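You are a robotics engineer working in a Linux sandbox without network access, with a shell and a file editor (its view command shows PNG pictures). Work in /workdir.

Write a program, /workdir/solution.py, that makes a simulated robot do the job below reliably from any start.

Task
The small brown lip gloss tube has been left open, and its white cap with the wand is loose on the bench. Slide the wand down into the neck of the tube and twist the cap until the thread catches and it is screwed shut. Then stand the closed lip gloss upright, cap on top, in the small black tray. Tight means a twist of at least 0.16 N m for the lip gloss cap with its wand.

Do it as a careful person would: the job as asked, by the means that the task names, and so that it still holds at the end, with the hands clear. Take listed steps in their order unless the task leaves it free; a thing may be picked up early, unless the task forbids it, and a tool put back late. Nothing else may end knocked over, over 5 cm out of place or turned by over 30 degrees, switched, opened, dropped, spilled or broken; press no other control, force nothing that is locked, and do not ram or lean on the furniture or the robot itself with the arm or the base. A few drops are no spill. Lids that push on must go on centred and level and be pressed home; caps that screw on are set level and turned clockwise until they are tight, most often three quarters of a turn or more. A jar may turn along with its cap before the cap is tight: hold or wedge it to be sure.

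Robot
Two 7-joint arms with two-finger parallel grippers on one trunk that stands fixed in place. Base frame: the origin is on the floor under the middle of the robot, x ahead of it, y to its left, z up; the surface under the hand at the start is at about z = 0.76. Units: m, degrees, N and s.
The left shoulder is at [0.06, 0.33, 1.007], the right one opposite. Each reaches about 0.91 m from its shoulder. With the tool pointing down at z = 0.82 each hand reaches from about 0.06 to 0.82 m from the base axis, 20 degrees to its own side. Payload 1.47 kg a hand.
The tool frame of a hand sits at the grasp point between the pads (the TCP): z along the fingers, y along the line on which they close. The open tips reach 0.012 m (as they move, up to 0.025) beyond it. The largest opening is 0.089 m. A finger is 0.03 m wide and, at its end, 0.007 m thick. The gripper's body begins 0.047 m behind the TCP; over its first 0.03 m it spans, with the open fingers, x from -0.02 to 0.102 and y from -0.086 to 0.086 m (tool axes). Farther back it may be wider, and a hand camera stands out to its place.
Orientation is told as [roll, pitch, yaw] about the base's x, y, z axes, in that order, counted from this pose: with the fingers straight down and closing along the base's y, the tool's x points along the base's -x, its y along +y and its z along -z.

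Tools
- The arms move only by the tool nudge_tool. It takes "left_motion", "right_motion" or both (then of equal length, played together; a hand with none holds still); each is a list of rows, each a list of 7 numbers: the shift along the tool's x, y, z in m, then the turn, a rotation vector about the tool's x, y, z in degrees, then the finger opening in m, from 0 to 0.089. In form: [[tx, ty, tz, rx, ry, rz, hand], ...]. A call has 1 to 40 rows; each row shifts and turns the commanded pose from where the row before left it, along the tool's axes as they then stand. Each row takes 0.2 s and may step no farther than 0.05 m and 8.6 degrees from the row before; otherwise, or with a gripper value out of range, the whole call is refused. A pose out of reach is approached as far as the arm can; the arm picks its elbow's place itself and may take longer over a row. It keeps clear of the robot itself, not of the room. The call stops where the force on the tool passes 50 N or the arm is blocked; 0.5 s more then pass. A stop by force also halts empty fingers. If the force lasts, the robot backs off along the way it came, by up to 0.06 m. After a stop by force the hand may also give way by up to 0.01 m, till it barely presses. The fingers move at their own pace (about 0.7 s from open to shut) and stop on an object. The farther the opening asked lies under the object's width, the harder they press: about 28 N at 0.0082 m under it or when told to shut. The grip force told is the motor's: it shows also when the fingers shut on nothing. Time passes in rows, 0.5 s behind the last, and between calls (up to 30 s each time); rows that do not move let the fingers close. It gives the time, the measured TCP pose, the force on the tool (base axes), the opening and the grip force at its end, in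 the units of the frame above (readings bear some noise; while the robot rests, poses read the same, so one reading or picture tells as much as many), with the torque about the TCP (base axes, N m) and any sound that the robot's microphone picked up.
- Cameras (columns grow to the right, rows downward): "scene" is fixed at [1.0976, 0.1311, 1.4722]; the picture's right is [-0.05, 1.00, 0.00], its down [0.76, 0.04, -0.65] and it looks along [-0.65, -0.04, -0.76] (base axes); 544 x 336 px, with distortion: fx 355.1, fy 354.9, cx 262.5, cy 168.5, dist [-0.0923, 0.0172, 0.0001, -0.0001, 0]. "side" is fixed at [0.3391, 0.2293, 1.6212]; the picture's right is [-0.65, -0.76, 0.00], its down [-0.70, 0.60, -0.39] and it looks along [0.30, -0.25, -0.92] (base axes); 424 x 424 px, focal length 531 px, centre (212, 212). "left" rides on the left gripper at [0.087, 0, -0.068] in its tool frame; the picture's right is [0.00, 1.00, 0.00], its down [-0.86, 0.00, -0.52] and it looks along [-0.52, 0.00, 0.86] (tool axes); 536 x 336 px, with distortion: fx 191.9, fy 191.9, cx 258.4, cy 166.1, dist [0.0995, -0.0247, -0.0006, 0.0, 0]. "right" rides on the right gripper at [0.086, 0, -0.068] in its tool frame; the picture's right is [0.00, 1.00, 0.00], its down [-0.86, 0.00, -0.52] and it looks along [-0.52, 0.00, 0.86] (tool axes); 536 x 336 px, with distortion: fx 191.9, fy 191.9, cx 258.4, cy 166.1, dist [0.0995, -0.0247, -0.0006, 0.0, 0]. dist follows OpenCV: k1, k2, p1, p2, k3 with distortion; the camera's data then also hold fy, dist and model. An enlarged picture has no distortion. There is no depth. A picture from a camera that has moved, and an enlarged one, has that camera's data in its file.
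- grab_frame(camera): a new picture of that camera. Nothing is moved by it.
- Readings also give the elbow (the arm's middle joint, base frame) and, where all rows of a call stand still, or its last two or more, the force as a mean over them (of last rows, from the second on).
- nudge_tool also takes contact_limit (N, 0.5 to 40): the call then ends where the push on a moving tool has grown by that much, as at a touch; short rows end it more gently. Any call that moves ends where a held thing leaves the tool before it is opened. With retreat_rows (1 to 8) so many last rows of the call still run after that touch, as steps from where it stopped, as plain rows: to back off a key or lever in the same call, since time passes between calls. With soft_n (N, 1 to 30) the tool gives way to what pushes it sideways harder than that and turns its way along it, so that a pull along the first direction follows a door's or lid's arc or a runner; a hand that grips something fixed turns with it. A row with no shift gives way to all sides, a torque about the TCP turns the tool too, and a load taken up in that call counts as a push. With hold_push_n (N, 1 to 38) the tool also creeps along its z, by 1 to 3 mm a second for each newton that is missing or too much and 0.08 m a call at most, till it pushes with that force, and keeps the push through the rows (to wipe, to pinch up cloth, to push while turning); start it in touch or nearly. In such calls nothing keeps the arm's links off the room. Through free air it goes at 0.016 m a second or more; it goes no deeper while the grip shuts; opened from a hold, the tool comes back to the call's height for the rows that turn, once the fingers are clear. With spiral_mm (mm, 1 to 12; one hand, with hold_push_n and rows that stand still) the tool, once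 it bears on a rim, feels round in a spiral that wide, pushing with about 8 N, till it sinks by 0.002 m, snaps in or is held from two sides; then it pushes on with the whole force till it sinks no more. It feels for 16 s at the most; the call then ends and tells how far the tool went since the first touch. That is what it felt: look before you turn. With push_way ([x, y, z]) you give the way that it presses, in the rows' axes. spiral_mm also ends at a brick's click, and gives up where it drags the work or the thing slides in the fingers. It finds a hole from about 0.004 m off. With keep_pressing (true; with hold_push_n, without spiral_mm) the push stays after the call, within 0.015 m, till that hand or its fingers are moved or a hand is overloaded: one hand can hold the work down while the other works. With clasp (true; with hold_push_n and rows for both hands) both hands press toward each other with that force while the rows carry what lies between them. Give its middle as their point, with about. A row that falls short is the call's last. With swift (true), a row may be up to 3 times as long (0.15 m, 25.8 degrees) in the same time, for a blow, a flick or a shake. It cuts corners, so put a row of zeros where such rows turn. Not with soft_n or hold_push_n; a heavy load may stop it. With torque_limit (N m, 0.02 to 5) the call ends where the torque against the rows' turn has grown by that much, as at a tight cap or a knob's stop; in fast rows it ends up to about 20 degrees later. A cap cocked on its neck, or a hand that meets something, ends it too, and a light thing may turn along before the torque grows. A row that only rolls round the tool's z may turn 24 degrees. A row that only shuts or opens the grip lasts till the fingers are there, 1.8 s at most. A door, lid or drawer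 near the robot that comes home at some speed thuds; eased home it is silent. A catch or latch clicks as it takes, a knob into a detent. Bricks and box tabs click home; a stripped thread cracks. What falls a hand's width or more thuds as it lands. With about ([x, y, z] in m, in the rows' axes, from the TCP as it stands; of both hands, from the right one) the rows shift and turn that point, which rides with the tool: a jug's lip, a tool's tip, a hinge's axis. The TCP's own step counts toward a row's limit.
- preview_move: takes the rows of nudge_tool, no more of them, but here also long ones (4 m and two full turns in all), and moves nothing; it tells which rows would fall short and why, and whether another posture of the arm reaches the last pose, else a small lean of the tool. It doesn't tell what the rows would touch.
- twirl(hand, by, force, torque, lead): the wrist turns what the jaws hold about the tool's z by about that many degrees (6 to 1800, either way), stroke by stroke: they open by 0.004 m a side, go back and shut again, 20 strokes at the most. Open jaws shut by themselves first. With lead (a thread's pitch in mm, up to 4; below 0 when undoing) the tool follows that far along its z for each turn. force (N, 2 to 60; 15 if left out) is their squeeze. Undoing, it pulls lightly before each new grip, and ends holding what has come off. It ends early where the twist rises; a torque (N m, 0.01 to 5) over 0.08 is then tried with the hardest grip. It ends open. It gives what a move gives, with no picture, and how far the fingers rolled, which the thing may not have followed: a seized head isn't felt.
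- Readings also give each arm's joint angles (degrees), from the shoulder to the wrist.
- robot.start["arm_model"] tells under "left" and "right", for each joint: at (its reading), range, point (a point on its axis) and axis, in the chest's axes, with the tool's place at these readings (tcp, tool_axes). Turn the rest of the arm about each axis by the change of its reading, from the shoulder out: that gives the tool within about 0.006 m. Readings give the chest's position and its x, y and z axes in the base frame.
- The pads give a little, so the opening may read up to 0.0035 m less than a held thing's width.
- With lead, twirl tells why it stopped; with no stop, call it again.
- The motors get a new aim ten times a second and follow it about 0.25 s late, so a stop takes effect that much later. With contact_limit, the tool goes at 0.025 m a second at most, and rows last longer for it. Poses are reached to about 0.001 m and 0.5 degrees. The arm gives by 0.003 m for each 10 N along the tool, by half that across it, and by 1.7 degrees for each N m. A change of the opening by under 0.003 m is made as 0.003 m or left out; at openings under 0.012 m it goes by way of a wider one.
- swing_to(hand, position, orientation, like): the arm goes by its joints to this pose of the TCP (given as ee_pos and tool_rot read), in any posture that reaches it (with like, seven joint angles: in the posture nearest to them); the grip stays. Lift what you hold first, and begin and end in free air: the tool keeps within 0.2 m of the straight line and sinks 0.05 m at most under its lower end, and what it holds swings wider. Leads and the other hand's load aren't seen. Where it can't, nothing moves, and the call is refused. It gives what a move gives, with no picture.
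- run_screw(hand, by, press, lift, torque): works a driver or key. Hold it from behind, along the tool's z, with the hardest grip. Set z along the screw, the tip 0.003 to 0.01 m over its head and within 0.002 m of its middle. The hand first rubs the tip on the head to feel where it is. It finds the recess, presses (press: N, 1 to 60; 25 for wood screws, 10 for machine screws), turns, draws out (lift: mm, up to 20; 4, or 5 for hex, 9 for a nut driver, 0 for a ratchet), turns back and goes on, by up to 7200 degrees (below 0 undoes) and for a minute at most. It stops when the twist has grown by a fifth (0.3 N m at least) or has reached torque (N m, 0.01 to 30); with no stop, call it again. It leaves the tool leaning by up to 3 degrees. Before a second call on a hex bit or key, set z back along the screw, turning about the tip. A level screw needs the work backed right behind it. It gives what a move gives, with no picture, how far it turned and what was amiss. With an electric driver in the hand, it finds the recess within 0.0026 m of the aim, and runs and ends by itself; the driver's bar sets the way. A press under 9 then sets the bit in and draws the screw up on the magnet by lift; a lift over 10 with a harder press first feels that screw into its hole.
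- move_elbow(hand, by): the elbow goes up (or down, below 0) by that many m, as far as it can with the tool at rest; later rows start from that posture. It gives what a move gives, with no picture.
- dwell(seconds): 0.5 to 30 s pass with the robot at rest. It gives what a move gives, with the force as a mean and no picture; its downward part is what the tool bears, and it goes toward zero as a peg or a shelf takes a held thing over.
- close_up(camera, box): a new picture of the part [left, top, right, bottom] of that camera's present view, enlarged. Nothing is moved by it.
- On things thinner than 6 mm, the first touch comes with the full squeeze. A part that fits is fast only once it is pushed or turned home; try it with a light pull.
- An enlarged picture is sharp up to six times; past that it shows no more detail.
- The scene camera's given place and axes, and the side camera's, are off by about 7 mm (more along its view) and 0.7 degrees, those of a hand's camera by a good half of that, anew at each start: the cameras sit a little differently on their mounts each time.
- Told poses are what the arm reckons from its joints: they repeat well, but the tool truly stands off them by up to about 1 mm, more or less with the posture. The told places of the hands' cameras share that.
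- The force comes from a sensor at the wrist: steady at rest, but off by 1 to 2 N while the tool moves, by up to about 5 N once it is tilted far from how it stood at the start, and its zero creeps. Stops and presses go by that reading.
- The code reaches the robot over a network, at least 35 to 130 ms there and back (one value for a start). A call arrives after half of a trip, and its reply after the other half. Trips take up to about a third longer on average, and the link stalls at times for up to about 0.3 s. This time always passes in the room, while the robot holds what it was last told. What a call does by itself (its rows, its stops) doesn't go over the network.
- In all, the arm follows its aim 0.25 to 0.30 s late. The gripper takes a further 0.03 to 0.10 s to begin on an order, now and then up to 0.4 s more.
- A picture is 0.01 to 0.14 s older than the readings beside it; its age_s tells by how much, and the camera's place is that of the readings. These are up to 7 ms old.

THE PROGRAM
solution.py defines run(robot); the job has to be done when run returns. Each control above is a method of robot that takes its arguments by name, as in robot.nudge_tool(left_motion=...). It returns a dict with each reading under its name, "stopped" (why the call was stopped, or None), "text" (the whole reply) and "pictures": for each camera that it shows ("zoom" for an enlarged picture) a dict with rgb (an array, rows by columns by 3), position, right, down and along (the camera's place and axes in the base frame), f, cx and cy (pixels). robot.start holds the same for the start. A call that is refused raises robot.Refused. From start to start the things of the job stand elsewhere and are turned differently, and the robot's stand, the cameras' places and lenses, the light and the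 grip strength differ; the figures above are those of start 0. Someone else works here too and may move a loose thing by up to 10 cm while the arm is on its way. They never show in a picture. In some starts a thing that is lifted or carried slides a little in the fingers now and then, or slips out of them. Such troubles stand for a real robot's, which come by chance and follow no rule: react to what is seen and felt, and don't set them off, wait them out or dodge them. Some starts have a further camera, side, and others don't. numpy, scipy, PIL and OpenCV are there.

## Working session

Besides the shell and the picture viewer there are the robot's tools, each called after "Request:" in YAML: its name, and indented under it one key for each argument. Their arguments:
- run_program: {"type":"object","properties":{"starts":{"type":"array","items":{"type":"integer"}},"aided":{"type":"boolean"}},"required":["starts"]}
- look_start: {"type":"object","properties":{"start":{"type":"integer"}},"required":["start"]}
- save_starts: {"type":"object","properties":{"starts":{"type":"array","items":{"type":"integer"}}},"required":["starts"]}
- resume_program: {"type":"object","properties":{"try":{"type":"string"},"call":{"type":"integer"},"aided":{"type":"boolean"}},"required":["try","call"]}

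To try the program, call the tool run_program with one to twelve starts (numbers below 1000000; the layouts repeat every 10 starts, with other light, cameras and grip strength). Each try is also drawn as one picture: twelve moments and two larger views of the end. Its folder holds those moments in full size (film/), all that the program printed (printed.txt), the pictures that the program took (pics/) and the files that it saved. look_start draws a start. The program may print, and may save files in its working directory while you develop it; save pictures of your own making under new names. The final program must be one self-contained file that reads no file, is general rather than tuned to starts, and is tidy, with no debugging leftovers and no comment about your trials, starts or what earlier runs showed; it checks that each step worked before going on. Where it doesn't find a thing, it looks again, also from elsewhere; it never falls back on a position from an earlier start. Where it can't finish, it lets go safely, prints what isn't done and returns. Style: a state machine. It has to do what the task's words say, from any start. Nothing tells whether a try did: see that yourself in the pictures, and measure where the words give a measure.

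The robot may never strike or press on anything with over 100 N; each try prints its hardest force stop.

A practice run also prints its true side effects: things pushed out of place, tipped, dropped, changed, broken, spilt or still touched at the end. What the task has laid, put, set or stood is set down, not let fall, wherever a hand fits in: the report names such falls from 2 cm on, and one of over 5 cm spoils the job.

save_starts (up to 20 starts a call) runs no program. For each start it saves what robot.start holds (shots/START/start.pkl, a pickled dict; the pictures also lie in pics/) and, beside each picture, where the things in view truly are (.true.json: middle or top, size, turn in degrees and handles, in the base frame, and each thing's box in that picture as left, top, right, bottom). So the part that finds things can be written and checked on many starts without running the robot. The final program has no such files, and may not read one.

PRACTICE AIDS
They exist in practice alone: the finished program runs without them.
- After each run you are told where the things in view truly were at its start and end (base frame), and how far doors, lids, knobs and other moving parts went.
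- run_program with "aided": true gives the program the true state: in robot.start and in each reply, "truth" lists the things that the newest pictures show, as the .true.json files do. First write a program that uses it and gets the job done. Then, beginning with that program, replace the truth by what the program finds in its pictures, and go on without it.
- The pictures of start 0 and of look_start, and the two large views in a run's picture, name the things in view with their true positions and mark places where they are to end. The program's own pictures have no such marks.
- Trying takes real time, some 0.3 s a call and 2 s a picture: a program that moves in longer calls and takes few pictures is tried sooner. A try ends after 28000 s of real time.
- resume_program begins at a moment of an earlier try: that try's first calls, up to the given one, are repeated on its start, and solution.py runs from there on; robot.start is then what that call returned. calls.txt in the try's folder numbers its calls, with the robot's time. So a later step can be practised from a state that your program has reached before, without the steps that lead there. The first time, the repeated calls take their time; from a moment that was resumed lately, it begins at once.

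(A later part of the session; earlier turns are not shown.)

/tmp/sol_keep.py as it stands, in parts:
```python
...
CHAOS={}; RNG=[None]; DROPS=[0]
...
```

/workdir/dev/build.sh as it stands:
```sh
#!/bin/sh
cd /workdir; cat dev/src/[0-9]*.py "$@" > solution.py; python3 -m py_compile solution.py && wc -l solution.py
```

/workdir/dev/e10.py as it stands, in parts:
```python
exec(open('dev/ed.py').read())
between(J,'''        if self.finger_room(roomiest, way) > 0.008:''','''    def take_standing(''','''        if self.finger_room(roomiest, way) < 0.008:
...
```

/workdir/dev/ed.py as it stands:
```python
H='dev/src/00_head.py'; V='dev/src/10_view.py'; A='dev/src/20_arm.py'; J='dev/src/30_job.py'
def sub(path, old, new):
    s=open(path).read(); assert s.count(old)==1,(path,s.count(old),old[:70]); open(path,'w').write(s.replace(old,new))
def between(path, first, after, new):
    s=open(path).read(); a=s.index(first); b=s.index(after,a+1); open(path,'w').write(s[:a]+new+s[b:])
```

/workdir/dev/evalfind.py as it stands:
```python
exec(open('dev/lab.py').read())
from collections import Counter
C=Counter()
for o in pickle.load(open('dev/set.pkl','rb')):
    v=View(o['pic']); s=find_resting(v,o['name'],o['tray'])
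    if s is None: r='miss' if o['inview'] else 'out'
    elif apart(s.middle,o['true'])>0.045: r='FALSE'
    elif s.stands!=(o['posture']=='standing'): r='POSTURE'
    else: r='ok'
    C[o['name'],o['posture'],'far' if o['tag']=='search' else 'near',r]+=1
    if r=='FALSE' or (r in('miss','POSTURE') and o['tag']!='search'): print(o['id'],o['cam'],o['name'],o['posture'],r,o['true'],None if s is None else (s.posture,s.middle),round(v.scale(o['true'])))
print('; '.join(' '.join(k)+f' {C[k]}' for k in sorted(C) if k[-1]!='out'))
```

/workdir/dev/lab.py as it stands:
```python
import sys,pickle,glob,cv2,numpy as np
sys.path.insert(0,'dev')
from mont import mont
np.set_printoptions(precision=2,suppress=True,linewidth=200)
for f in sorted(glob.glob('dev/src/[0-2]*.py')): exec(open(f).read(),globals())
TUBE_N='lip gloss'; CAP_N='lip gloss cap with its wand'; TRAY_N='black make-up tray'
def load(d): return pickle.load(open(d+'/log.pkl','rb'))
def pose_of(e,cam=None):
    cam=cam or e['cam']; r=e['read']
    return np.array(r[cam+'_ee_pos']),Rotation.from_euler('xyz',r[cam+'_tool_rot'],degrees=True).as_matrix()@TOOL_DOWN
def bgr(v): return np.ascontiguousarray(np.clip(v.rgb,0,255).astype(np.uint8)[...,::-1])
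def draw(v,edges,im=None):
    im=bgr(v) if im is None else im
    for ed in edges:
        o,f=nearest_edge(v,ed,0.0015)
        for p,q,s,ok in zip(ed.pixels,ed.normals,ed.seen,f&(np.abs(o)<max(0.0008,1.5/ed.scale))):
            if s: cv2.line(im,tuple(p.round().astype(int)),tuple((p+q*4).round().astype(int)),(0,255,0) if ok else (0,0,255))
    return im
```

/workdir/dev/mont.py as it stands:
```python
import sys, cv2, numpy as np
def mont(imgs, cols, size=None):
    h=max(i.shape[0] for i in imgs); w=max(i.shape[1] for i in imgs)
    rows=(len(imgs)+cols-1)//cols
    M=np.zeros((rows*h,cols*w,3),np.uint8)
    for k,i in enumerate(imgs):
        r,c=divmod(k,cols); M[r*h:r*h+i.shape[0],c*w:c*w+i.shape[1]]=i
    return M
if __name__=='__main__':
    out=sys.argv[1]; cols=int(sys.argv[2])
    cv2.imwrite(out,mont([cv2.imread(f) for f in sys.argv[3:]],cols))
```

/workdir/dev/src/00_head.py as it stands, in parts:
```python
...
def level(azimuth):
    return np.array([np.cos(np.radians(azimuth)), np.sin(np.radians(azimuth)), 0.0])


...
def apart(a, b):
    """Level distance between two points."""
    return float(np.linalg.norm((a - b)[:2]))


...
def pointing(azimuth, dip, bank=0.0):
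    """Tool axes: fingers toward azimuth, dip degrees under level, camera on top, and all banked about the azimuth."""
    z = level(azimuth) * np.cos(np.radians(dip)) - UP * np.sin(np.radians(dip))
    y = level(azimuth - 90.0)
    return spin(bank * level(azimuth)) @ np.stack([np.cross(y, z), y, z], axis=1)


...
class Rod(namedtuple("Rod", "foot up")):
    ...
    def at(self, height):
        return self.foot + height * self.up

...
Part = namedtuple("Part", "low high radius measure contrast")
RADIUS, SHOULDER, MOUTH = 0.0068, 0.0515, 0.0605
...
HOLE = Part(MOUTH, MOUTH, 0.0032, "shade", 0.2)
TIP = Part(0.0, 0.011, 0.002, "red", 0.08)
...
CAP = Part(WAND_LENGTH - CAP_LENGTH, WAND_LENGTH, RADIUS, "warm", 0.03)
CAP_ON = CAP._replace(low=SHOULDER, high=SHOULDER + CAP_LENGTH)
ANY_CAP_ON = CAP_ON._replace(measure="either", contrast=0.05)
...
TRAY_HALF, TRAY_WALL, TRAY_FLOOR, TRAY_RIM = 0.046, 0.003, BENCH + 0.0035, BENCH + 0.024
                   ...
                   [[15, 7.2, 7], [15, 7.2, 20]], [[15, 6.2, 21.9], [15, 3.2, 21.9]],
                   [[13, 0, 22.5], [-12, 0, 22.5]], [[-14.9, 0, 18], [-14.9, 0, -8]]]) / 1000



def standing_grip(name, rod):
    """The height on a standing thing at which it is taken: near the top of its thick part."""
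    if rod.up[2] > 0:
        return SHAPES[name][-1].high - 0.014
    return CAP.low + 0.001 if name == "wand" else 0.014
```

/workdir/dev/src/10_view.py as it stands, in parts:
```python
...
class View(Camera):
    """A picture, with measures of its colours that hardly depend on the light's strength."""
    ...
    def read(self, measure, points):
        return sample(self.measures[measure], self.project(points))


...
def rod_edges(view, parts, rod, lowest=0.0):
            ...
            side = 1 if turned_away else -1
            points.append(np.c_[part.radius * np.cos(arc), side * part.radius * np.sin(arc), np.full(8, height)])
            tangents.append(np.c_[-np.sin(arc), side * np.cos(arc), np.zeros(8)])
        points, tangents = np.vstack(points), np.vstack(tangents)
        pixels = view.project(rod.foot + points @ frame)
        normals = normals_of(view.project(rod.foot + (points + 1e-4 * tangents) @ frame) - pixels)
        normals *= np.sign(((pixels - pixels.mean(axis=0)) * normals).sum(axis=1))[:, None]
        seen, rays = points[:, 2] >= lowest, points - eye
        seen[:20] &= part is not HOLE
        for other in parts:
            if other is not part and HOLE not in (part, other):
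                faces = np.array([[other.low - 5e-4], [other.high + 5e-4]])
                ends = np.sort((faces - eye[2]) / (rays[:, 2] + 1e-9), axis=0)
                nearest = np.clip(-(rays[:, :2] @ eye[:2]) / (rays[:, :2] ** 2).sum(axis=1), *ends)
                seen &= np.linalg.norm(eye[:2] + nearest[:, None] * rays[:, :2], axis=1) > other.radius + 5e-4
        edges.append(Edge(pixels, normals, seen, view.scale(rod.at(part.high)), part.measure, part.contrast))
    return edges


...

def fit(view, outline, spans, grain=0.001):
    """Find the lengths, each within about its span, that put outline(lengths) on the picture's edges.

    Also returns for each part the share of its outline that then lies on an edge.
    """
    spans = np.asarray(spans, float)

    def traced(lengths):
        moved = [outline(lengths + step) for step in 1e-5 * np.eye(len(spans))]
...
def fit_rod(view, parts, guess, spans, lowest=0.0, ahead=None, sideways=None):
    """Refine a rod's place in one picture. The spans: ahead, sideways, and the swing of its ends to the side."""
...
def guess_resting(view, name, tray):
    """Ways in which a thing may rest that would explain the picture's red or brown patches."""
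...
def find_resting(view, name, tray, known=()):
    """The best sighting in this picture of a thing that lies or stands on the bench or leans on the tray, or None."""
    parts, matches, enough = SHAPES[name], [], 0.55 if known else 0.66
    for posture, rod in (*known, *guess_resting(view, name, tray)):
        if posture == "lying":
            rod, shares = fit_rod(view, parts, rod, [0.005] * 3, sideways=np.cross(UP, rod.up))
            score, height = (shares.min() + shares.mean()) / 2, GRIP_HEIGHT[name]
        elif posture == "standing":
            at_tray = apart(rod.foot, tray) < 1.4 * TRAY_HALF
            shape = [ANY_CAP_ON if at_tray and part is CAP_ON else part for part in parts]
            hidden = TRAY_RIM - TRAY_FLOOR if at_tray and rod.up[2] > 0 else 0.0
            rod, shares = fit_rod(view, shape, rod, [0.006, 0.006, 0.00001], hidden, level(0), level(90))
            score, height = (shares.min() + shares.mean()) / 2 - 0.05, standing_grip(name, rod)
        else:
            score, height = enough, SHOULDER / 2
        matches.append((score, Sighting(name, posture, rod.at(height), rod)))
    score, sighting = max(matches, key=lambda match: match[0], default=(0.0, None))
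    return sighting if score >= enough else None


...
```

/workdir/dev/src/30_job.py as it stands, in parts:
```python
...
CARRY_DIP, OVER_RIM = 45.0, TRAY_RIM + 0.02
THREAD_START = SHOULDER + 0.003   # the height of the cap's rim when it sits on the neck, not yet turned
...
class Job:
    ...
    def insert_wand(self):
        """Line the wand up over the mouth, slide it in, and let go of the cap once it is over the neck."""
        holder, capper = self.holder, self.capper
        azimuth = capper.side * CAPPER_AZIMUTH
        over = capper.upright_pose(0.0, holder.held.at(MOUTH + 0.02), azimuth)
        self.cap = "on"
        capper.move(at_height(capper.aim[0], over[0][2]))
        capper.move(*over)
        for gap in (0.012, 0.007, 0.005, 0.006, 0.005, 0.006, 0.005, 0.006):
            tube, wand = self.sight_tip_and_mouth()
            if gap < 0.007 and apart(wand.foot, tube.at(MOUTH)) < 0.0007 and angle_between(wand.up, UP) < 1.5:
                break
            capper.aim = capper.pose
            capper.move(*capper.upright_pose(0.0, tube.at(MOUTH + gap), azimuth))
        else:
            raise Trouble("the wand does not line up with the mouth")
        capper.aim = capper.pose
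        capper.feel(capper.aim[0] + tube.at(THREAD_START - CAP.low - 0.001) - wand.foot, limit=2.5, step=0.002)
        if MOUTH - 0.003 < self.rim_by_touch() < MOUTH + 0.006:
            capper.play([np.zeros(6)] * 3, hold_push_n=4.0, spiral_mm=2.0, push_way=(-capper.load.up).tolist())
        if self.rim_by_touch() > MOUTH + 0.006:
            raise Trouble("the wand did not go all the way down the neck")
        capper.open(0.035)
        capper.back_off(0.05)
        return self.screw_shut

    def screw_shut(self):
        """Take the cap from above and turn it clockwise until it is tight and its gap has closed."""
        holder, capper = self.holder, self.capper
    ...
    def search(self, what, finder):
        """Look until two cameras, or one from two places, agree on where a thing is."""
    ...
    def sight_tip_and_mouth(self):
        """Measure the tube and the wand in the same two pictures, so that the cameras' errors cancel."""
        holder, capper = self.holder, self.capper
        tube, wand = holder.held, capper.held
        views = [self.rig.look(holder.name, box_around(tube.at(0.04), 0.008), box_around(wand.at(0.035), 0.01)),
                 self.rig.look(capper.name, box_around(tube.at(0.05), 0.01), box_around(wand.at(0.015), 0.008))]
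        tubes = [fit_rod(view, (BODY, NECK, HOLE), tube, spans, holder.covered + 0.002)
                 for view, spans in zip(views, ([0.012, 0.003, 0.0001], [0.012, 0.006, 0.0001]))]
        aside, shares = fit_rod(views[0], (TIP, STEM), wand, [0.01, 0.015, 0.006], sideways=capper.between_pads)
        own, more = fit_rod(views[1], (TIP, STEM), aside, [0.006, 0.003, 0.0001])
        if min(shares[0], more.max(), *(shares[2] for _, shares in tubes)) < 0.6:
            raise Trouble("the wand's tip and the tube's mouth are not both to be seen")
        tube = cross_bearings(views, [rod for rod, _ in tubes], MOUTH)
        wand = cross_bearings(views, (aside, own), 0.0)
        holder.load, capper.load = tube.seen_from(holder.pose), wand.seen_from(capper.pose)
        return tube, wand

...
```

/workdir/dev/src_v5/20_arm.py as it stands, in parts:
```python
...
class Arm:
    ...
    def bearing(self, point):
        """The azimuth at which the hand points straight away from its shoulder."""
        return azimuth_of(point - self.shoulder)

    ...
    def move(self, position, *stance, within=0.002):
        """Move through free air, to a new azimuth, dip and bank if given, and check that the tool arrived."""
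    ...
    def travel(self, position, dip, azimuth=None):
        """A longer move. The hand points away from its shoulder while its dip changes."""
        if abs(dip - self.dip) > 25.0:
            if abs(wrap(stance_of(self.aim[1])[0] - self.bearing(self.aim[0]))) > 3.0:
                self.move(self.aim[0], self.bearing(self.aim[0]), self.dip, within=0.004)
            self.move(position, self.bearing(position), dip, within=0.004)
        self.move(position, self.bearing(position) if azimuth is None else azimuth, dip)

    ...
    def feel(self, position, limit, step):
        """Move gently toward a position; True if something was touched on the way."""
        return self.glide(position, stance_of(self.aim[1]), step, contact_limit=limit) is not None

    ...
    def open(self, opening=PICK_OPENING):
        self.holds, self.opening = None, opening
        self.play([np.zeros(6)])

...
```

View /workdir/dev/m.png

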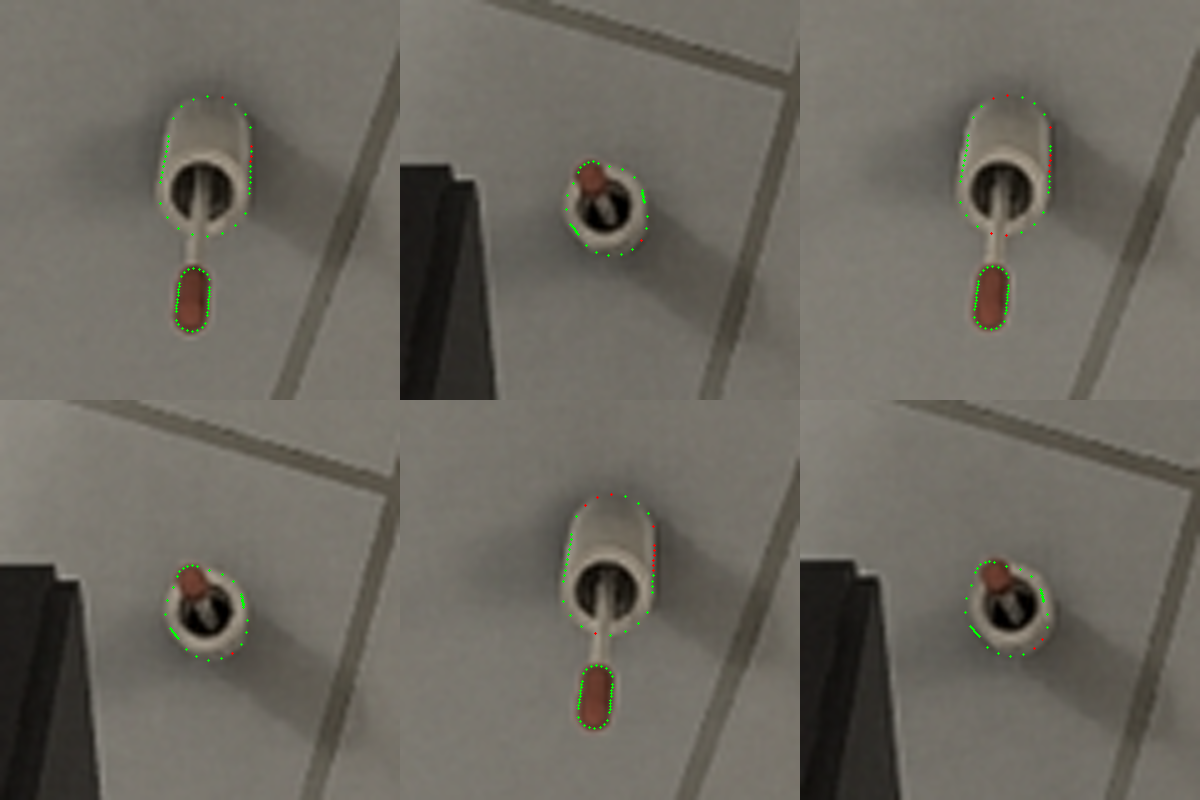

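```bash
cd /workdir && cat > /tmp/e.py <<'EOF'
exec(open('dev/ed.py').read())
sub(V,"        seen[:20] &= part is not HOLE\n","        seen[:20] &= part.high > part.low\n")
sub(V,"if other is not part and HOLE not in (part, other):","if other is not part and part.high > part.low and other.high > other.low:")
EOF
python3 /tmp/e.py; cat > dev/w46.py <<'EOF'
exec(open('dev/lab.py').read())
import json
tray=np.array([0.658,-0.136,TRAY_FLOOR]); true=np.array([0.452,-0.278,0.787])
for f in sorted(glob.glob('runs/046_start46/pics/*_zoom.json')):
    n=int(f.split('/')[-1][:3])
    if not 240<n<345: continue
    p=json.load(open(f)); p['rgb']=cv2.imread(f[:-4]+'png')[...,::-1]; v=View(p)
    out=[]
    for po,rod in guess_resting(v,'wand',tray):
        if po=='standing' and apart(rod.foot,true)<0.025:
            for parts in ((TIP,CAP._replace(measure='either',contrast=0.05)),(TIP,Part(CAP.low,CAP.low,0.0044,'shade',0.2)),(TIP,Part(CAP.low,CAP.low,0.0044,'shade',0.1))):
                out.append(fit_rod(v,parts,rod,[.006,.006,1e-5],0,level(0),level(90))[1].round(2).tolist())
    if out: print(n,v.origin.round(2),out)
EOF
python3 dev/w46.py
```

```text
241 [0.26 0.04 1.66] [[1.0, 0.61], [1.0, 1.0], [1.0, 1.0]]
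244 [0.26 0.04 1.66] [[1.0, 0.22], [1.0, 0.94], [1.0, 0.94]]
250 [0.26 0.04 1.66] [[1.0, 0.47], [1.0, 0.94], [1.0, 0.94]]
252 [ 1.09 -0.21  1.38] [[0.39, 0.39], [0.31, 0.94], [0.31, 0.94]]
253 [ 1.09 -0.21  1.38] [[1.0, 0.47], [1.0, 1.0], [1.0, 1.0]]
257 [ 0.7  -0.09  1.17] [[0.92, 0.61], [1.0, 0.56], [1.0, 0.62]]
262 [ 0.54 -0.28  1.02] [[1.0, 0.44], [1.0, 0.94], [1.0, 0.94]]
266 [ 0.43 -0.29  1.03] [[0.5, 0.32], [1.0, 0.88], [1.0, 0.94]]
269 [ 0.54 -0.28  1.02] [[1.0, 0.42], [1.0, 0.94], [1.0, 0.94]]
272 [ 0.43 -0.29  1.03] [[0.33, 0.35], [1.0, 0.88], [1.0, 0.94]]
275 [ 0.54 -0.28  1.02] [[1.0, 0.44], [1.0, 0.88], [1.0, 0.94]]
304 [0.26 0.04 1.66] [[1.0, 0.58], [1.0, 1.0], [1.0, 1.0]]
307 [0.26 0.04 1.66] [[1.0, 0.19], [1.0, 0.94], [1.0, 0.94]]
314 [0.26 0.04 1.66] [[1.0, 0.39], [1.0, 0.94], [1.0, 0.94]]
316 [ 1.09 -0.21  1.38] [[0.36, 0.36], [0.28, 0.94], [0.28, 0.94]]
317 [ 1.09 -0.21  1.38] [[1.0, 0.5], [1.0, 0.94], [1.0, 0.94]]
327 [ 0.7  -0.09  1.17] [[1.0, 0.44], [1.0, 0.88], [1.0, 0.94]]
333 [ 0.54 -0.28  1.02] [[1.0, 0.44], [1.0, 0.94], [1.0, 0.94]]
336 [ 0.43 -0.3   1.03] [[0.33, 0.32], [1.0, 0.88], [1.0, 1.0]]
339 [ 0.54 -0.28  1.02] [[1.0, 0.44], [1.0, 0.88], [1.0, 0.94]]
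342 [ 0.43 -0.29  1.03] [[0.67, 0.03], [1.0, 0.88], [1.0, 1.0]]
```

```bash
cd /workdir && cat > /tmp/e.py <<'EOF'
exec(open('dev/ed.py').read())
sub(H,'CAP_ON = CAP._replace(low=SHOULDER','CAP_HOLE = Part(CAP.low, CAP.low, 0.0044, "shade", 0.15)\nCAP_ON = CAP._replace(low=SHOULDER')
sub(H,"]]]) / 1000\n\n\n\ndef","]]]) / 1000\n\n\ndef")
sub(V,'''            shape = [ANY_CAP_ON if at_tray and part is CAP_ON else part for part in parts]
''','''            shape = [{CAP: CAP_HOLE, CAP_ON: ANY_CAP_ON if at_tray else CAP_ON}.get(part, part) for part in parts]
''')
EOF
python3 /tmp/e.py; (python3 dev/evalfind.py > /tmp/new.txt &); sed "s#dev/src/#dev/src_v5/#" dev/lab.py > /tmp/lab5.py; sed "s#dev/lab.py#/tmp/lab5.py#" dev/evalfind.py > /tmp/ev5.py; python3 /tmp/ev5.py > /tmp/old.txt; sleep 45; tail -1 /tmp/old.txt; tail -1 /tmp/new.txt; diff <(head -n -1 /tmp/old.txt) <(head -n -1 /tmp/new.txt) | cut -c1-200
```

```text
lip gloss leaning far POSTURE 1; lip gloss leaning far miss 1; lip gloss leaning far ok 11; lip gloss leaning near ok 12; lip gloss lying far miss 7; lip gloss lying far ok 69; lip gloss lying near ok 57; lip gloss standing far POSTURE 9; lip gloss standing far miss 12; lip gloss standing far ok 19; lip gloss standing near ok 17; tube lying far ok 100; tube lying near miss 1; tube lying near ok 157; tube standing far POSTURE 4; tube standing far miss 18; tube standing far ok 33; tube standing near miss 1; tube standing near ok 8; wand lying far miss 32; wand lying far ok 48; wand lying near ok 79
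lip gloss leaning far POSTURE 2; lip gloss leaning far ok 11; lip gloss leaning near ok 12; lip gloss lying far miss 7; lip gloss lying far ok 69; lip gloss lying near ok 57; lip gloss standing far POSTURE 9; lip gloss standing far miss 12; lip gloss standing far ok 19; lip gloss standing near ok 17; tube lying far ok 100; tube lying near miss 1; tube lying near ok 157; tube standing far POSTURE 4; tube standing far miss 18; tube standing far ok 33; tube standing near miss 1; tube standing near ok 8; wand lying far miss 32; wand lying far ok 48; wand lying near ok 79
```

```bash
cd /workdir && dev/build.sh dev/hook.py
```

```text
1364 solution.py
```

Request:
resume_program:
  try: "046_start46"
  call: 610
  aided: true

```text
start 46: the program ran to its end; ended at 683 s after 354 calls; force stops 0; side effects: none; picture: runs/047_start46/film.png
truly, at the start (base frame, m): lip gloss middle [0.54, 0.12, 0.767], turned -90.0 degrees; black make-up tray top [0.658, -0.136, 0.763], turned 47.0 degrees; lip gloss cap with its wand middle [0.559, 0.0, 0.767], turned -90.0 degrees; make-up tray middle [0.658, -0.136, 0.772], turned 47.0 degrees; lipstick cap middle [0.888, 0.106, 0.806], turned 174.0 degrees; lipstick cap middle [0.887, 0.081, 0.816], turned 172.0 degrees
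truly, at the end (base frame, m): lip gloss middle [0.541, 0.0, 0.767], turned 90.0 degrees; black make-up tray top [0.658, -0.136, 0.763], turned 47.0 degrees; lip gloss cap with its wand middle [0.452, -0.278, 0.797], turned 76.0 degrees; make-up tray middle [0.658, -0.136, 0.772], turned 47.0 degrees; rubber mallet middle [0.83, -0.435, 0.789], turned 2.0 degrees; lipstick cap middle [0.888, 0.106, 0.806], turned 174.0 degrees; lipstick cap middle [0.887, 0.081, 0.816], turned 172.0 degrees
take_tube: the tube slipped out of the left hand
take_wand: the tube slipped out of the left hand
take_wand: the right hand fell 41 mm and 0 degrees short
take_wand: the right hand fell 41 mm and 0 degrees short
take_wand: the right hand fell 40 mm and 1 degrees short
take_wand: the right hand fell 40 mm and 0 degrees short
take_wand: the right hand fell 42 mm and 0 degrees short
take_wand: the right hand fell 41 mm and 0 degrees short
Not done: the lip gloss is neither screwed shut nor in the tray.
```

```bash
cd /workdir && cut -c1-200 runs/047_start46/trace.txt | grep -v "glance\|fit " | head -70
```

```text
[428s pic0] get_ready l[7, 0, -7, 108, 0, 57, 0] r[-2, 0, 2, 108, 0, 57, 0]
[432s pic12] take_tube l[7, 0, -7, 108, 0, 57, 0] r[-2, 0, 2, 108, 0, 57, 0]
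    look_closer ('tube', 'lying', array([526.66,   3.3 , 766.8 ]))
    > pick l 
take_tube: the tube slipped out of the left hand
[455s pic20] take_stock l[22, 24, 15, 98, -6, 60, 39] r[-2, 0, 2, 108, 0, 57, 0]
[464s pic20] take_tube l[0, 0, 0, 108, 0, 57, 0] r[-2, 0, 2, 108, 0, 57, 0]
    look_closer ('tube', 'lying', array([599.21,   5.03, 766.8 ]))
    > pick l 
[484s pic28] take_wand l[13, 38, 26, 78, -17, 68, -140] r[-2, 0, 2, 108, 0, 57, 0]
take_wand: the tube slipped out of the left hand
[490s pic28] take_stock l[32, 35, 0, 79, 0, 66, -5] r[-2, 0, 2, 108, 0, 57, 0]
[500s pic28] take_tube l[14, 0, -14, 108, 0, 57, 0] r[-2, 0, 2, 108, 0, 57, 0]
    look_closer ('tube', 'lying', array([505.78, 107.52, 766.8 ]))
    > pick l 
[520s pic36] take_wand l[31, 10, -4, 116, 1, 54, 158] r[-2, 0, 2, 108, 0, 57, 0]
    look_closer ('wand', 'standing', array([ 452.96, -281.92,  786.5 ]))
    > take_standing r 
   ! ["right hand out of reach, approached as far as the arm can: row 3 (row 3: the arm would meet the robot's body; short by 0.02 m and 0.0 degrees)"]
   ! ["right hand out of reach, approached as far as the arm can: row 1 (row 1: the arm would meet the robot's body; short by 0.021 m and 0.0 degrees)"]
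   ! ["right hand out of reach, approached as far as the arm can: row 1 (row 1: the arm would meet the robot's body; short by 0.021 m and 0.0 degrees)"]
take_wand: the right hand fell 41 mm and 0 degrees short
[546s pic63] take_stock l[25, 37, -28, 140, 2, -82, 16] r[-29, -22, 24, 181, -32, -31, 25]
[551s pic63] take_wand l[25, 37, -28, 140, 2, -82, 16] r[-2, 0, 2, 108, 0, 57, 0]
    look_closer ('wand', 'standing', array([ 453.05, -281.89,  786.5 ]))
    > take_standing r 
   ! ["right hand out of reach, approached as far as the arm can: row 3 (row 3: the arm would meet the robot's body; short by 0.021 m and 0.0 degrees)"]
   ! ["right hand out of reach, approached as far as the arm can: row 1 (row 1: the arm would meet the robot's body; short by 0.02 m and 0.0 degrees)"]
   ! ["right hand out of reach, approached as far as the arm can: row 1 (row 1: the arm would meet the robot's body; short by 0.021 m and 0.0 degrees)"]
take_wand: the right hand fell 41 mm and 0 degrees short
[568s pic90] take_stock l[25, 37, -28, 140, 2, -82, 16] r[-28, -22, 23, 181, -32, -30, 25]
[574s pic90] take_wand l[25, 37, -28, 140, 2, -82, 16] r[-3, 0, 3, 107, 0, 58, 0]
    look_closer ('wand', 'standing', array([ 452.89, -281.83,  786.5 ]))
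    > take_standing r 
   ! ["right hand out of reach, approached as far as the arm can: row 3 (row 3: the arm would meet the robot's body; short by 0.017 m and 0.0 degrees)"]
   ! ["right hand out of reach, approached as far as the arm can: row 1 (row 1: the arm would meet the robot's body; short by 0.02 m and 0.0 degrees)"]
   ! ["right hand out of reach, approached as far as the arm can: row 1 (row 1: the arm would meet the robot's body; short by 0.02 m and 0.0 degrees)"]
take_wand: the right hand fell 40 mm and 1 degrees short
[591s pic117] take_stock l[25, 37, -28, 140, 2, -82, 16] r[-29, -22, 24, 181, -33, -30, 26]
[596s pic117] take_wand l[25, 37, -28, 140, 2, -82, 16] r[-2, 0, 2, 108, 0, 57, 0]
    look_closer ('wand', 'standing', array([ 453.02, -281.84,  786.5 ]))
    > take_standing r 
   ! ["right hand out of reach, approached as far as the arm can: row 3 (row 3: the arm would meet the robot's body; short by 0.019 m and 0.0 degrees)"]
   ! ["right hand out of reach, approached as far as the arm can: row 1 (row 1: the arm would meet the robot's body; short by 0.02 m and 0.0 degrees)"]
   ! ["right hand out of reach, approached as far as the arm can: row 1 (row 1: the arm would meet the robot's body; short by 0.02 m and 0.0 degrees)"]
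take_wand: the right hand fell 40 mm and 0 degrees short
[613s pic144] take_stock l[25, 37, -28, 140, 2, -82, 16] r[-28, -22, 23, 181, -33, -30, 26]
[618s pic144] take_wand l[25, 37, -28, 140, 2, -82, 16] r[-2, 0, 2, 108, 0, 57, 0]
    look_closer ('wand', 'standing', array([ 452.83, -281.79,  786.5 ]))
    > take_standing r 
   ! ["right hand out of reach, approached as far as the arm can: row 3 (row 3: the arm would meet the robot's body; short by 0.02 m and 0.0 degrees)"]
   ! ["right hand out of reach, approached as far as the arm can: row 1 (row 1: the arm would meet the robot's body; short by 0.021 m and 0.0 degrees)"]
   ! ["right hand out of reach, approached as far as the arm can: row 1 (row 1: the arm would meet the robot's body; short by 0.021 m and 0.0 degrees)"]
take_wand: the right hand fell 42 mm and 0 degrees short
[635s pic171] take_stock l[25, 37, -28, 140, 2, -82, 16] r[-27, -22, 23, 181, -31, -30, 25]
[640s pic171] take_wand l[25, 37, -28, 140, 2, -82, 16] r[-2, 0, 2, 108, 0, 57, 0]
    look_closer ('wand', 'standing', array([ 453.05, -282.16,  786.5 ]))
    > take_standing r 
   ! ["right hand out of reach, approached as far as the arm can: row 3 (row 3: the arm would meet the robot's body; short by 0.02 m and 0.0 degrees)"]
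   ! ["right hand out of reach, approached as far as the arm can: row 1 (row 1: the arm would meet the robot's body; short by 0.02 m and 0.0 degrees)"]
   ! ["right hand out of reach, approached as far as the arm can: row 1 (row 1: the arm would meet the robot's body; short by 0.02 m and 0.0 degrees)"]
take_wand: the right hand fell 41 mm and 0 degrees short
[657s pic198] give_up l[25, 36, -28, 140, 2, -82, 16] r[-29, -21, 24, 181, -32, -31, 24]
    > lay_down l 
Not done: the lip gloss is neither screwed shut nor in the tray.
```

```bash
cd /workdir && cat > /tmp/e.py <<'EOF'
exec(open('dev/ed.py').read())
between(J,'        """Take a standing thing, with',"        arm.move(middle - 0.008",'''        """Take a standing thing. The fingers lean so that they reach far, but less near the shoulder."""
        middle = rod.at(standing_grip(name, rod))
        dip = np.interp(apart(middle, arm.shoulder), [0.33, 0.47], [72.0, CARRY_DIP])
        fingers = pointing(arm.bearing(middle), dip)[:, 2]
        arm.open(0.035)
        arm.travel(middle - 0.07 * fingers, dip)
''')
EOF
python3 /tmp/e.py; dev/build.sh dev/hook.py
```

```text
1365 solution.py
```

Request:
resume_program:
  try: "046_start46"
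  call: 610
  aided: true

```text
start 46: the program ran to its end; ended at 1129 s after 1015 calls; force stops 0; side effects: lip gloss/cap on the floor; picture: runs/048_start46/film.png
truly, at the start (base frame, m): lip gloss middle [0.54, 0.12, 0.767], turned -90.0 degrees; black make-up tray top [0.658, -0.136, 0.763], turned 47.0 degrees; lip gloss cap with its wand middle [0.559, 0.0, 0.767], turned -90.0 degrees; make-up tray middle [0.658, -0.136, 0.772], turned 47.0 degrees; lipstick cap middle [0.888, 0.106, 0.806], turned 174.0 degrees; lipstick cap middle [0.887, 0.081, 0.816], turned 172.0 degrees
truly, at the end (base frame, m): lip gloss middle [0.541, 0.0, 0.767], turned 90.0 degrees; black make-up tray top [0.658, -0.136, 0.763], turned 47.0 degrees; make-up tray middle [0.658, -0.136, 0.772], turned 47.0 degrees; rubber mallet middle [0.83, -0.435, 0.789], turned 2.0 degrees; lipstick cap middle [0.888, 0.106, 0.806], turned 174.0 degrees; lipstick cap middle [0.887, 0.081, 0.816], turned 172.0 degrees
put_by: the wand slipped out of the right hand
insert_wand: the wand slipped out of the right hand
screw_shut: the cap sits on the mouth, not on the thread
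screw_shut: the cap sits on the mouth, not on the thread
insert_wand: the wand's tip and the tube's mouth are not both to be seen
size_up: the wand slipped out of the right hand
take_wand: the tube slipped out of the left hand
take_wand: the wand was not found
take_wand: the wand was not found
take_wand: the wand was not found
take_wand: the wand was not found
take_wand: the wand was not found
take_wand: the wand was not found
Not done: the lip gloss is neither screwed shut nor in the tray.
```

```bash
cd /workdir && cut -c1-200 runs/048_start46/trace.txt | grep -v "glance\|fit \|tip-mouth" | grep -A22 -m1 "'wand'"
```

```text
    look_closer ('wand', 'standing', array([ 453.17, -281.88,  786.5 ]))
    > take_standing r 
[482s pic47] put_by l[9, 33, -10, 140, 0, -83, 5] r[4, -24, 4, 166, 8, 8, -6]
    > lay_down r 
put_by: the wand slipped out of the right hand
[486s pic50] take_stock l[9, 33, -10, 140, 0, -83, 5] r[12, 8, 19, 119, -4, 46, 4]
[492s pic50] take_wand l[9, 33, -10, 140, 0, -83, 5] r[-4, 0, 4, 107, 0, 58, 0]
    look_closer ('wand', 'lying', array([ 537.4 , -108.51,  766.8 ]))
    > pick r 
[514s pic68] size_up l[9, 33, -10, 140, 1, -83, 5] r[5, 16, 21, 109, -7, 56, -165]
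[529s pic70] insert_wand l[19, 43, -3, 126, -38, -82, 9] r[13, 25, -3, 149, -40, -86, 5]
insert_wand: the wand slipped out of the right hand
[532s pic70] take_stock l[19, 42, -3, 126, -38, -82, 9] r[14, 16, 0, 141, -38, -71, 15]
[540s pic70] size_up l[19, 43, -3, 126, -38, -82, 9] r[4, 0, -4, 108, 0, 57, 0]
[546s pic72] take_wand l[19, 44, -3, 124, -38, -83, 8] r[21, 26, -12, 148, -39, -89, 8]
    look_closer ('wand', 'lying', array([444.52, -86.32, 766.8 ]))
    > pick r 
[576s pic90] size_up l[8, 33, -9, 140, 1, -83, 5] r[18, 2, 15, 127, 0, 52, 157]
[590s pic92] insert_wand l[18, 44, -2, 125, -38, -83, 8] r[38, 30, -30, 148, -36, -94, 15]
    rim_by_touch 60.2
    rim_by_touch 60.0
[623s pic98] screw_shut l[18, 44, -2, 125, -38, -83, 8] r[38, 32, -25, 139, -32, -89, 17]
    rim_by_sight 59.1
```

```bash
cd /workdir && cut -c1-170 runs/048_start46/trace.txt | grep -v "glance" | sed -n '/590s pic92/,/was not found/p'; python3 - <<'EOF'
exec(open('dev/lab.py').read())
log=load('runs/048_start46')
last=None
for i,e in enumerate(log[:190]):
    c=e['truth'].get(CAP_N)
    if c and i>110:
        k=tuple(np.round(c.get('centre') or c['top'],2))
        if k!=last: print(i,e['tag'],e['cam'],np.array(k)); last=k
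EOF
```

```text
[590s pic92] insert_wand l[18, 44, -2, 125, -38, -83, 8] r[38, 30, -30, 148, -36, -94, 15]
   tip-mouth [-3.25 -0.43 17.33] lean 1.4 0.2
   tip-mouth [ 0.21 -0.82 11.68] lean 1.7 2.0
   tip-mouth [ 0.27 -0.1   6.6 ] lean 1.9 1.1
    rim_by_touch 60.2
    rim_by_touch 60.0
[623s pic98] screw_shut l[18, 44, -2, 125, -38, -83, 8] r[38, 32, -25, 139, -32, -89, 17]
    rim_by_sight 59.1
screw_shut: the cap sits on the mouth, not on the thread
[623s pic99] take_stock l[18, 44, -2, 125, -38, -83, 8] r[38, 32, -25, 139, -32, -89, 17]
[631s pic99] size_up l[18, 44, -2, 125, -38, -83, 8] r[-21, 0, 21, 108, 0, 57, 0]
   fit sight_tube d [ 0.2   0.15 -5.59] lean 0.6 [0.91 0.3  0.38]
   fit sight_tube d [0.09 0.05 6.01] lean 0.3 [0.89 0.5 ]
   fit sight_tube d [-0.62  0.55 -1.3 ] lean 5.4 [1.   0.57]
   fit sight_tube d [ -0.02  -0.04 -12.94] lean 0.4 [0.73 0.22 0.31]
   fit sight_tube d [ 0.05  0.03 -0.54] lean 0.4 [0.83 0.39]
   fit sight_tube d [0.03 0.   2.39] lean 0.7 [0.83 0.86]
[639s pic103] lift_cap l[18, 42, -2, 127, -40, -79, 9] r[40, 30, -32, 147, -37, -95, 16]
    rim_by_sight 54.7
[646s pic104] insert_wand l[18, 42, -3, 127, -40, -79, 9] r[41, 34, -25, 130, -30, -80, 21]
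   tip-mouth [-0.83  3.36 24.12] lean 0.8 2.0
   tip-mouth [ 0.43 -0.28 12.93] lean 1.4 0.7
   tip-mouth [0.03 0.47 6.37] lean 2.2 1.9
   tip-mouth [ 0.2  -0.62  5.57] lean 2.9 0.4
    rim_by_touch 59.7
    rim_by_touch 59.6
[680s pic112] screw_shut l[18, 42, -2, 127, -40, -79, 9] r[38, 27, -26, 140, -36, -79, 18]
    rim_by_sight 57.9
screw_shut: the cap sits on the mouth, not on the thread
[680s pic113] take_stock l[18, 42, -2, 127, -40, -79, 9] r[38, 27, -26, 140, -36, -79, 18]
[688s pic113] size_up l[18, 42, -2, 127, -40, -79, 9] r[-29, 0, 29, 108, 0, 57, 0]
   fit sight_tube d [ 0.01  0.02 -7.75] lean 0.1 [0.86 0.11 0.38]
   fit sight_tube d [0.15 0.1  4.45] lean 0.3 [1.   0.75]
   fit sight_tube d [-0.99  0.9   1.98] lean 4.6 [0.89 0.75]
   fit sight_tube d [ -0.14  -0.14 -12.87] lean 0.3 [0.73 0.12 0.44]
   fit sight_tube d [0.13 0.1  3.6 ] lean 0.4 [0.67 0.93]
   fit sight_tube d [-0.26  0.21 -2.88] lean 0.4 [0.83 0.68]
[696s pic117] lift_cap l[18, 40, -3, 128, -40, -77, 10] r[39, 30, -31, 147, -37, -94, 16]
    rim_by_sight 50.9
[703s pic118] insert_wand l[18, 40, -3, 128, -41, -77, 10] r[41, 34, -25, 130, -30, -80, 21]
   tip-mouth [-1.78  4.3  29.15] lean 0.8 1.6
   tip-mouth [-0.53 -0.83 12.05] lean 1.6 2.5
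   tip-mouth [ 0.93 -0.31  6.44] lean 2.2 0.1
insert_wand: the wand's tip and the tube's mouth are not both to be seen
[709s pic126] take_stock l[18, 40, -3, 128, -40, -76, 10] r[42, 27, -27, 131, -33, -75, 23]
[715s pic126] size_up l[18, 40, -3, 128, -40, -76, 10] r[29, 38, -33, 140, 2, -82, 19]
size_up: the wand slipped out of the right hand
[718s pic126] take_stock l[18, 40, -3, 128, -40, -76, 10] r[39, 30, -32, 148, -34, -94, 16]
   ! ['heard: thud, thud']
[726s pic126] size_up l[18, 40, -3, 128, -40, -76, 10] r[-27, 0, 27, 108, 0, 57, 0]
   fit sight_tube d [-0.22 -0.16  0.34] lean 0.5 [0.95 1.   1.  ]
   fit sight_tube d [-0.71  0.65  0.88] lean 4.7 [0.92 1.   1.  ]
   fit sight_tube d [ 0.06  0.04 -0.15] lean 0.3 [1. 1. 1.]
   fit sight_tube d [-0.29  0.27  1.08] lean 0.3 [1. 1. 1.]
[734s pic130] take_wand l[18, 45, -1, 124, -38, -84, 7] r[39, 30, -31, 147, -37, -94, 16]
take_wand: the tube slipped out of the left hand
[744s pic130] take_stock l[8, 35, -7, 143, -16, -90, 5] r[-27, 0, 27, 108, 0, 57, 0]
[752s pic130] take_tube l[2, 0, -2, 108, 0, 57, 0] r[-27, 0, 27, 108, 0, 57, 0]
    look_closer ('tube', 'lying', array([583.59, 177.01, 766.8 ]))
    > pick l 
[774s pic148] take_wand l[5, 19, 13, 104, -5, 57, -113] r[-27, 0, 27, 108, 0, 57, 0]
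take_wand: the wand was not found
111 insert_wand:sight_tip_and_mouth right [ 0.57 -0.    1.02]
112 screw_shut:rim_by_sight left [0.57 0.   0.96]
113 size_up:sight_tube left [0.57 0.   0.97]
118 insert_wand:sight_tip_and_mouth left [0.57 0.   1.04]
120 insert_wand:sight_tip_and_mouth left [ 0.57 -0.    1.02]
126 size_up:sight_tube left [ 0.64 -0.33  0.94]
```

View /workdir/runs/048_start46/film.png

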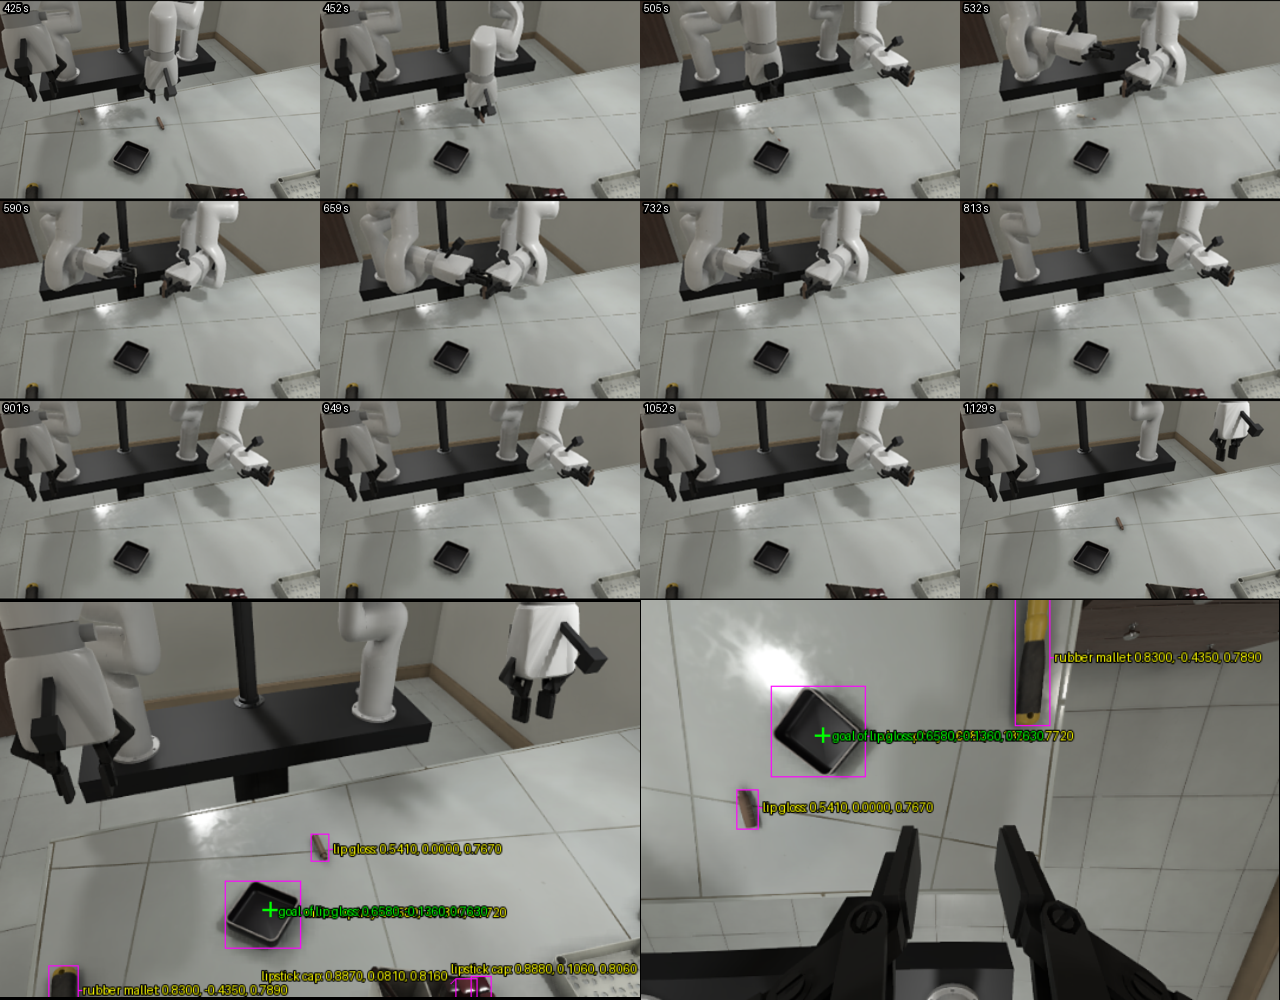

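```bash
cd /workdir && python3 - <<'EOF'
import glob,re
for f in sorted(glob.glob('runs/0[2-4]*/trace.txt')):
    L=open(f).read().split('\n')
    for i,l in enumerate(L):
        if 'rim_by_touch' in l and 'tip-mouth' in L[i-1]:
            k=i-1; ls=[]
            while 'tip-mouth' in L[k]: ls.append(L[k].split('lean')[1].split()); k-=1
            ls=ls[::-1]
            print(f[5:-10],l.split()[-1],L[i+1].split()[-1] if 'rim' in L[i+1] else '-','tube',ls[-1][0],'wand',' '.join(x[1] for x in ls),re.sub(r'\s+',' ',L[i-1].split('lean')[0][12:]))
EOF
```

```text
025_start20 54.2 54.2 tube 0.4 wand 1.3 1.0 0.8 0.3 0.3 0.7 0.4  [0.27 0.3 5.6 ] 
025_start22 59.8 54.1 tube 1.9 wand 0.1 0.1 0.1 0.2 0.2  [ 0.67 -0.05 5.11] 
025_start24 60.0 54.4 tube 1.5 wand 0.7 0.8 0.3 0.5 0.2  [ 0.1 -0.38 6.09] 
025_start3 59.9 54.3 tube 0.4 wand 3.0 0.1 0.5  [0.09 0.06 7.26] 
027_start22 61.1 54.2 tube 1.1 wand 0.4 0.5 0.3  [-0.23 -0.64 7.7 ] 
027_start3 54.4 54.4 tube 0.6 wand 0.1 0.1 0.1  [0.09 0.55 7.25] 
028_start22 60.1 54.5 tube 2.8 wand 0.2 0.1 0.3 0.4 0.5 0.5 0.5 0.5  [ 0.38 -0.38 5.24] 
028_start3 54.3 54.3 tube 0.6 wand 1.0 0.1 0.2  [ 0.38 -0.58 7.09] 
028_start30 54.3 54.3 tube 0.9 wand 2.7 0.1 0.4 0.1  [-0.33 0.05 5.07] 
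028_start31 60.5 54.8 tube 1.6 wand 2.5 0.3 0.3 0.5  [0.66 0.11 5.19] 
031_start5 54.2 54.2 tube 1.2 wand 0.4 2.6 2.3 0.2 0.2  [-0.64 0.07 6.53] 
031_start6 53.9 53.9 tube 1.2 wand 0.2 0.4 0.4  [-0.31 -0.51 8.3 ] 
031_start7 54.2 54.2 tube 0.6 wand 0.6 0.9 0.1 0.4  [0.4 0.13 4.51] 
031_start8 55.0 55.0 tube 0.8 wand 7.1 0.3 0.7 0.1 0.0  [ 0.3 -0.27 6.3 ] 
031_start9 54.5 54.5 tube 1.6 wand 0.6 0.2 0.4 0.4  [-0.13 0.04 6.52] 
032_start24 60.3 60.0 tube 2.1 wand 1.9 1.7 0.4 0.3 0.3  [ 0.16 -0.45 5.74] 
032_start24 54.8 54.8 tube 0.9 wand 3.1 0.2 0.9  [0.13 0.02 6.82] 
032_start3 60.1 54.5 tube 0.1 wand 0.5 0.7 0.3  [ 0.09 -0.21 8.09] 
032_start5 54.6 54.6 tube 0.6 wand 3.6 0.1 1.1 0.6  [-0.44 0.25 4.91] 
032_start6 54.0 54.0 tube 0.7 wand 0.2 0.4 0.6 0.2  [-0.16 0.39 4.69] 
045_start10 59.9 59.9 tube 1.1 wand 1.7 0.8 0.9  [-0.32 0.22 5.13] 
045_start10 53.9 53.9 tube 0.2 wand 4.2 0.4 0.3 0.4 0.4 0.2 0.5  [-0.4 -0.25 5.38] 
045_start12 54.3 54.3 tube 0.7 wand 0.5 0.1 0.3 0.3 0.3  [0.38 0.31 5.86] 
045_start14 60.0 54.6 tube 1.4 wand 0.8 1.7 0.4  [ 0.51 -0.32 7.81] 
045_start17 54.7 54.7 tube 0.8 wand 0.2 0.5 0.1  [-0.29 0.44 6.54] 
048_start46 60.2 60.0 tube 1.9 wand 0.2 2.0 1.1  [ 0.27 -0.1 6.6 ] 
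048_start46 59.7 59.6 tube 2.9 wand 2.0 0.7 1.9 0.4  [ 0.2 -0.62 5.57] 
```

```bash
cd /workdir && cat > /tmp/e.py <<'EOF'
exec(open('dev/ed.py').read())
sub(J,"capper.feel(capper.aim[0] + tube.at(THREAD_START - CAP.low - 0.001) - wand.foot, limit=2.5, step=0.002)","capper.feel(capper.aim[0] + tube.at(THREAD_START - 0.001) - wand.at(CAP.low), limit=2.5, step=0.002)")
sub(J,"zip(views, ([0.012, 0.003, 0.0001], [0.012, 0.006, 0.0001]))]","zip(views, ([0.012, 0.003, FIXED], [0.012, 0.006, FIXED]))]")
sub(V,"[0.006, 0.006, 0.00001]","[0.006, 0.006, FIXED]")
sub(V,'''def fit(view, outline, spans''','''FIXED = 0.00001   # the span of a length that a fit is to leave as it is


def fit(view, outline, spans''')
sub(J,'''            return self.screw_shut
        return self.insert_wand
''','''            return self.screw_shut
        capper.move(capper.aim[0] + 0.06 * tube.up)
        return self.size_up
''')
EOF
python3 /tmp/e.py; python3 - <<'EOF'
import glob,re,numpy as np
off={0:.1,1:.05,2:.1,3:0,4:0,5:0,6:.05,7:0,8:.05,9:.1}; yo={0:.1,1:.05,2:.1,3:0,4:.05,5:0,6:.1,7:.1,8:.05,9:.05}
rows=[]
for f in sorted(glob.glob('runs/0[2-4]*/trace.txt')):
    n=int(f[5:8]); s=int(f.split('start')[1].split('/')[0])%10
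    if 33<=n<=44: continue
    L=open(f).read().split('\n'); pend={}
    for l in L:
        m=re.match(r'(\w+): (?:the|CHAOS drop of) (tube|wand|lip gloss) (slipped|near)',l)
        if m: pend[m[2]]=m[1]
        m=re.search(r"look_closer \('([\w ]+)', '(\w+)', array\(\[([^\]]*)",l)
        if m and m[1] in pend:
            p=[float(x) for x in m[3].split(',')]
            rows.append((pend.pop(m[1]),m[1],m[2],round(p[0]),round(p[1]),round(p[0]-1000*off[s])))
import collections
by=collections.defaultdict(list)
for r in rows: by[r[0],r[1]].append(r)
for k,v in sorted(by.items()): print(k,' '.join(f"{r[3]},{r[4]}{'S' if r[2]=='standing' else ''}" for r in v))
print(len(rows),sorted(r[3] for r in rows)); print(sorted(r[5] for r in rows))
EOF
```

```text
('insert_wand', 'wand') 462,144 481,-96 445,-86
('put_by', 'tube') 511,74 457,-35 483,39
('put_by', 'wand') 537,-109
('set_down', 'lip gloss') 714,60 551,-123 538,-71 571,73
('size_up', 'lip gloss') 648,-10 472,82
('size_up', 'tube') 599,-108S 674,-119 589,-185 615,-255 567,-173 557,-198 577,-255 592,-253 595,-109S 617,-218 645,-265 598,-137S 615,-176S 657,251 639,31
('size_up', 'wand') 590,32 532,48 630,14 596,255 597,45
('take_stock', 'wand') 614,234 482,334 502,-366
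('take_tube', 'lip gloss') 489,-4
('take_tube', 'tube') 538,28 530,116 508,18 599,5
('take_wand', 'tube') 513,65 491,126 590,120 688,-332 536,19 601,114 639,60 556,-124 607,-161S 590,183S 499,18 531,143 596,-286 506,108 584,177
('take_wand', 'wand') 622,-76
57 [445, 457, 462, 472, 481, 482, 483, 489, 491, 499, 502, 506, 508, 511, 513, 530, 531, 532, 536, 537, 538, 538, 551, 556, 557, 567, 571, 577, 584, 589, 590, 590, 590, 592, 595, 596, 596, 597, 598, 599, 599, 601, 607, 614, 615, 615, 617, 622, 630, 639, 639, 645, 648, 657, 674, 688, 714]
[357, 362, 382, 383, 389, 395, 411, 431, 432, 456, 456, 471, 472, 481, 487, 489, 490, 490, 491, 496, 496, 497, 498, 499, 499, 502, 507, 507, 508, 513, 515, 515, 517, 522, 527, 530, 530, 534, 536, 538, 538, 539, 542, 545, 548, 549, 551, 551, 564, 567, 574, 588, 590, 595, 614, 639, 657]
```

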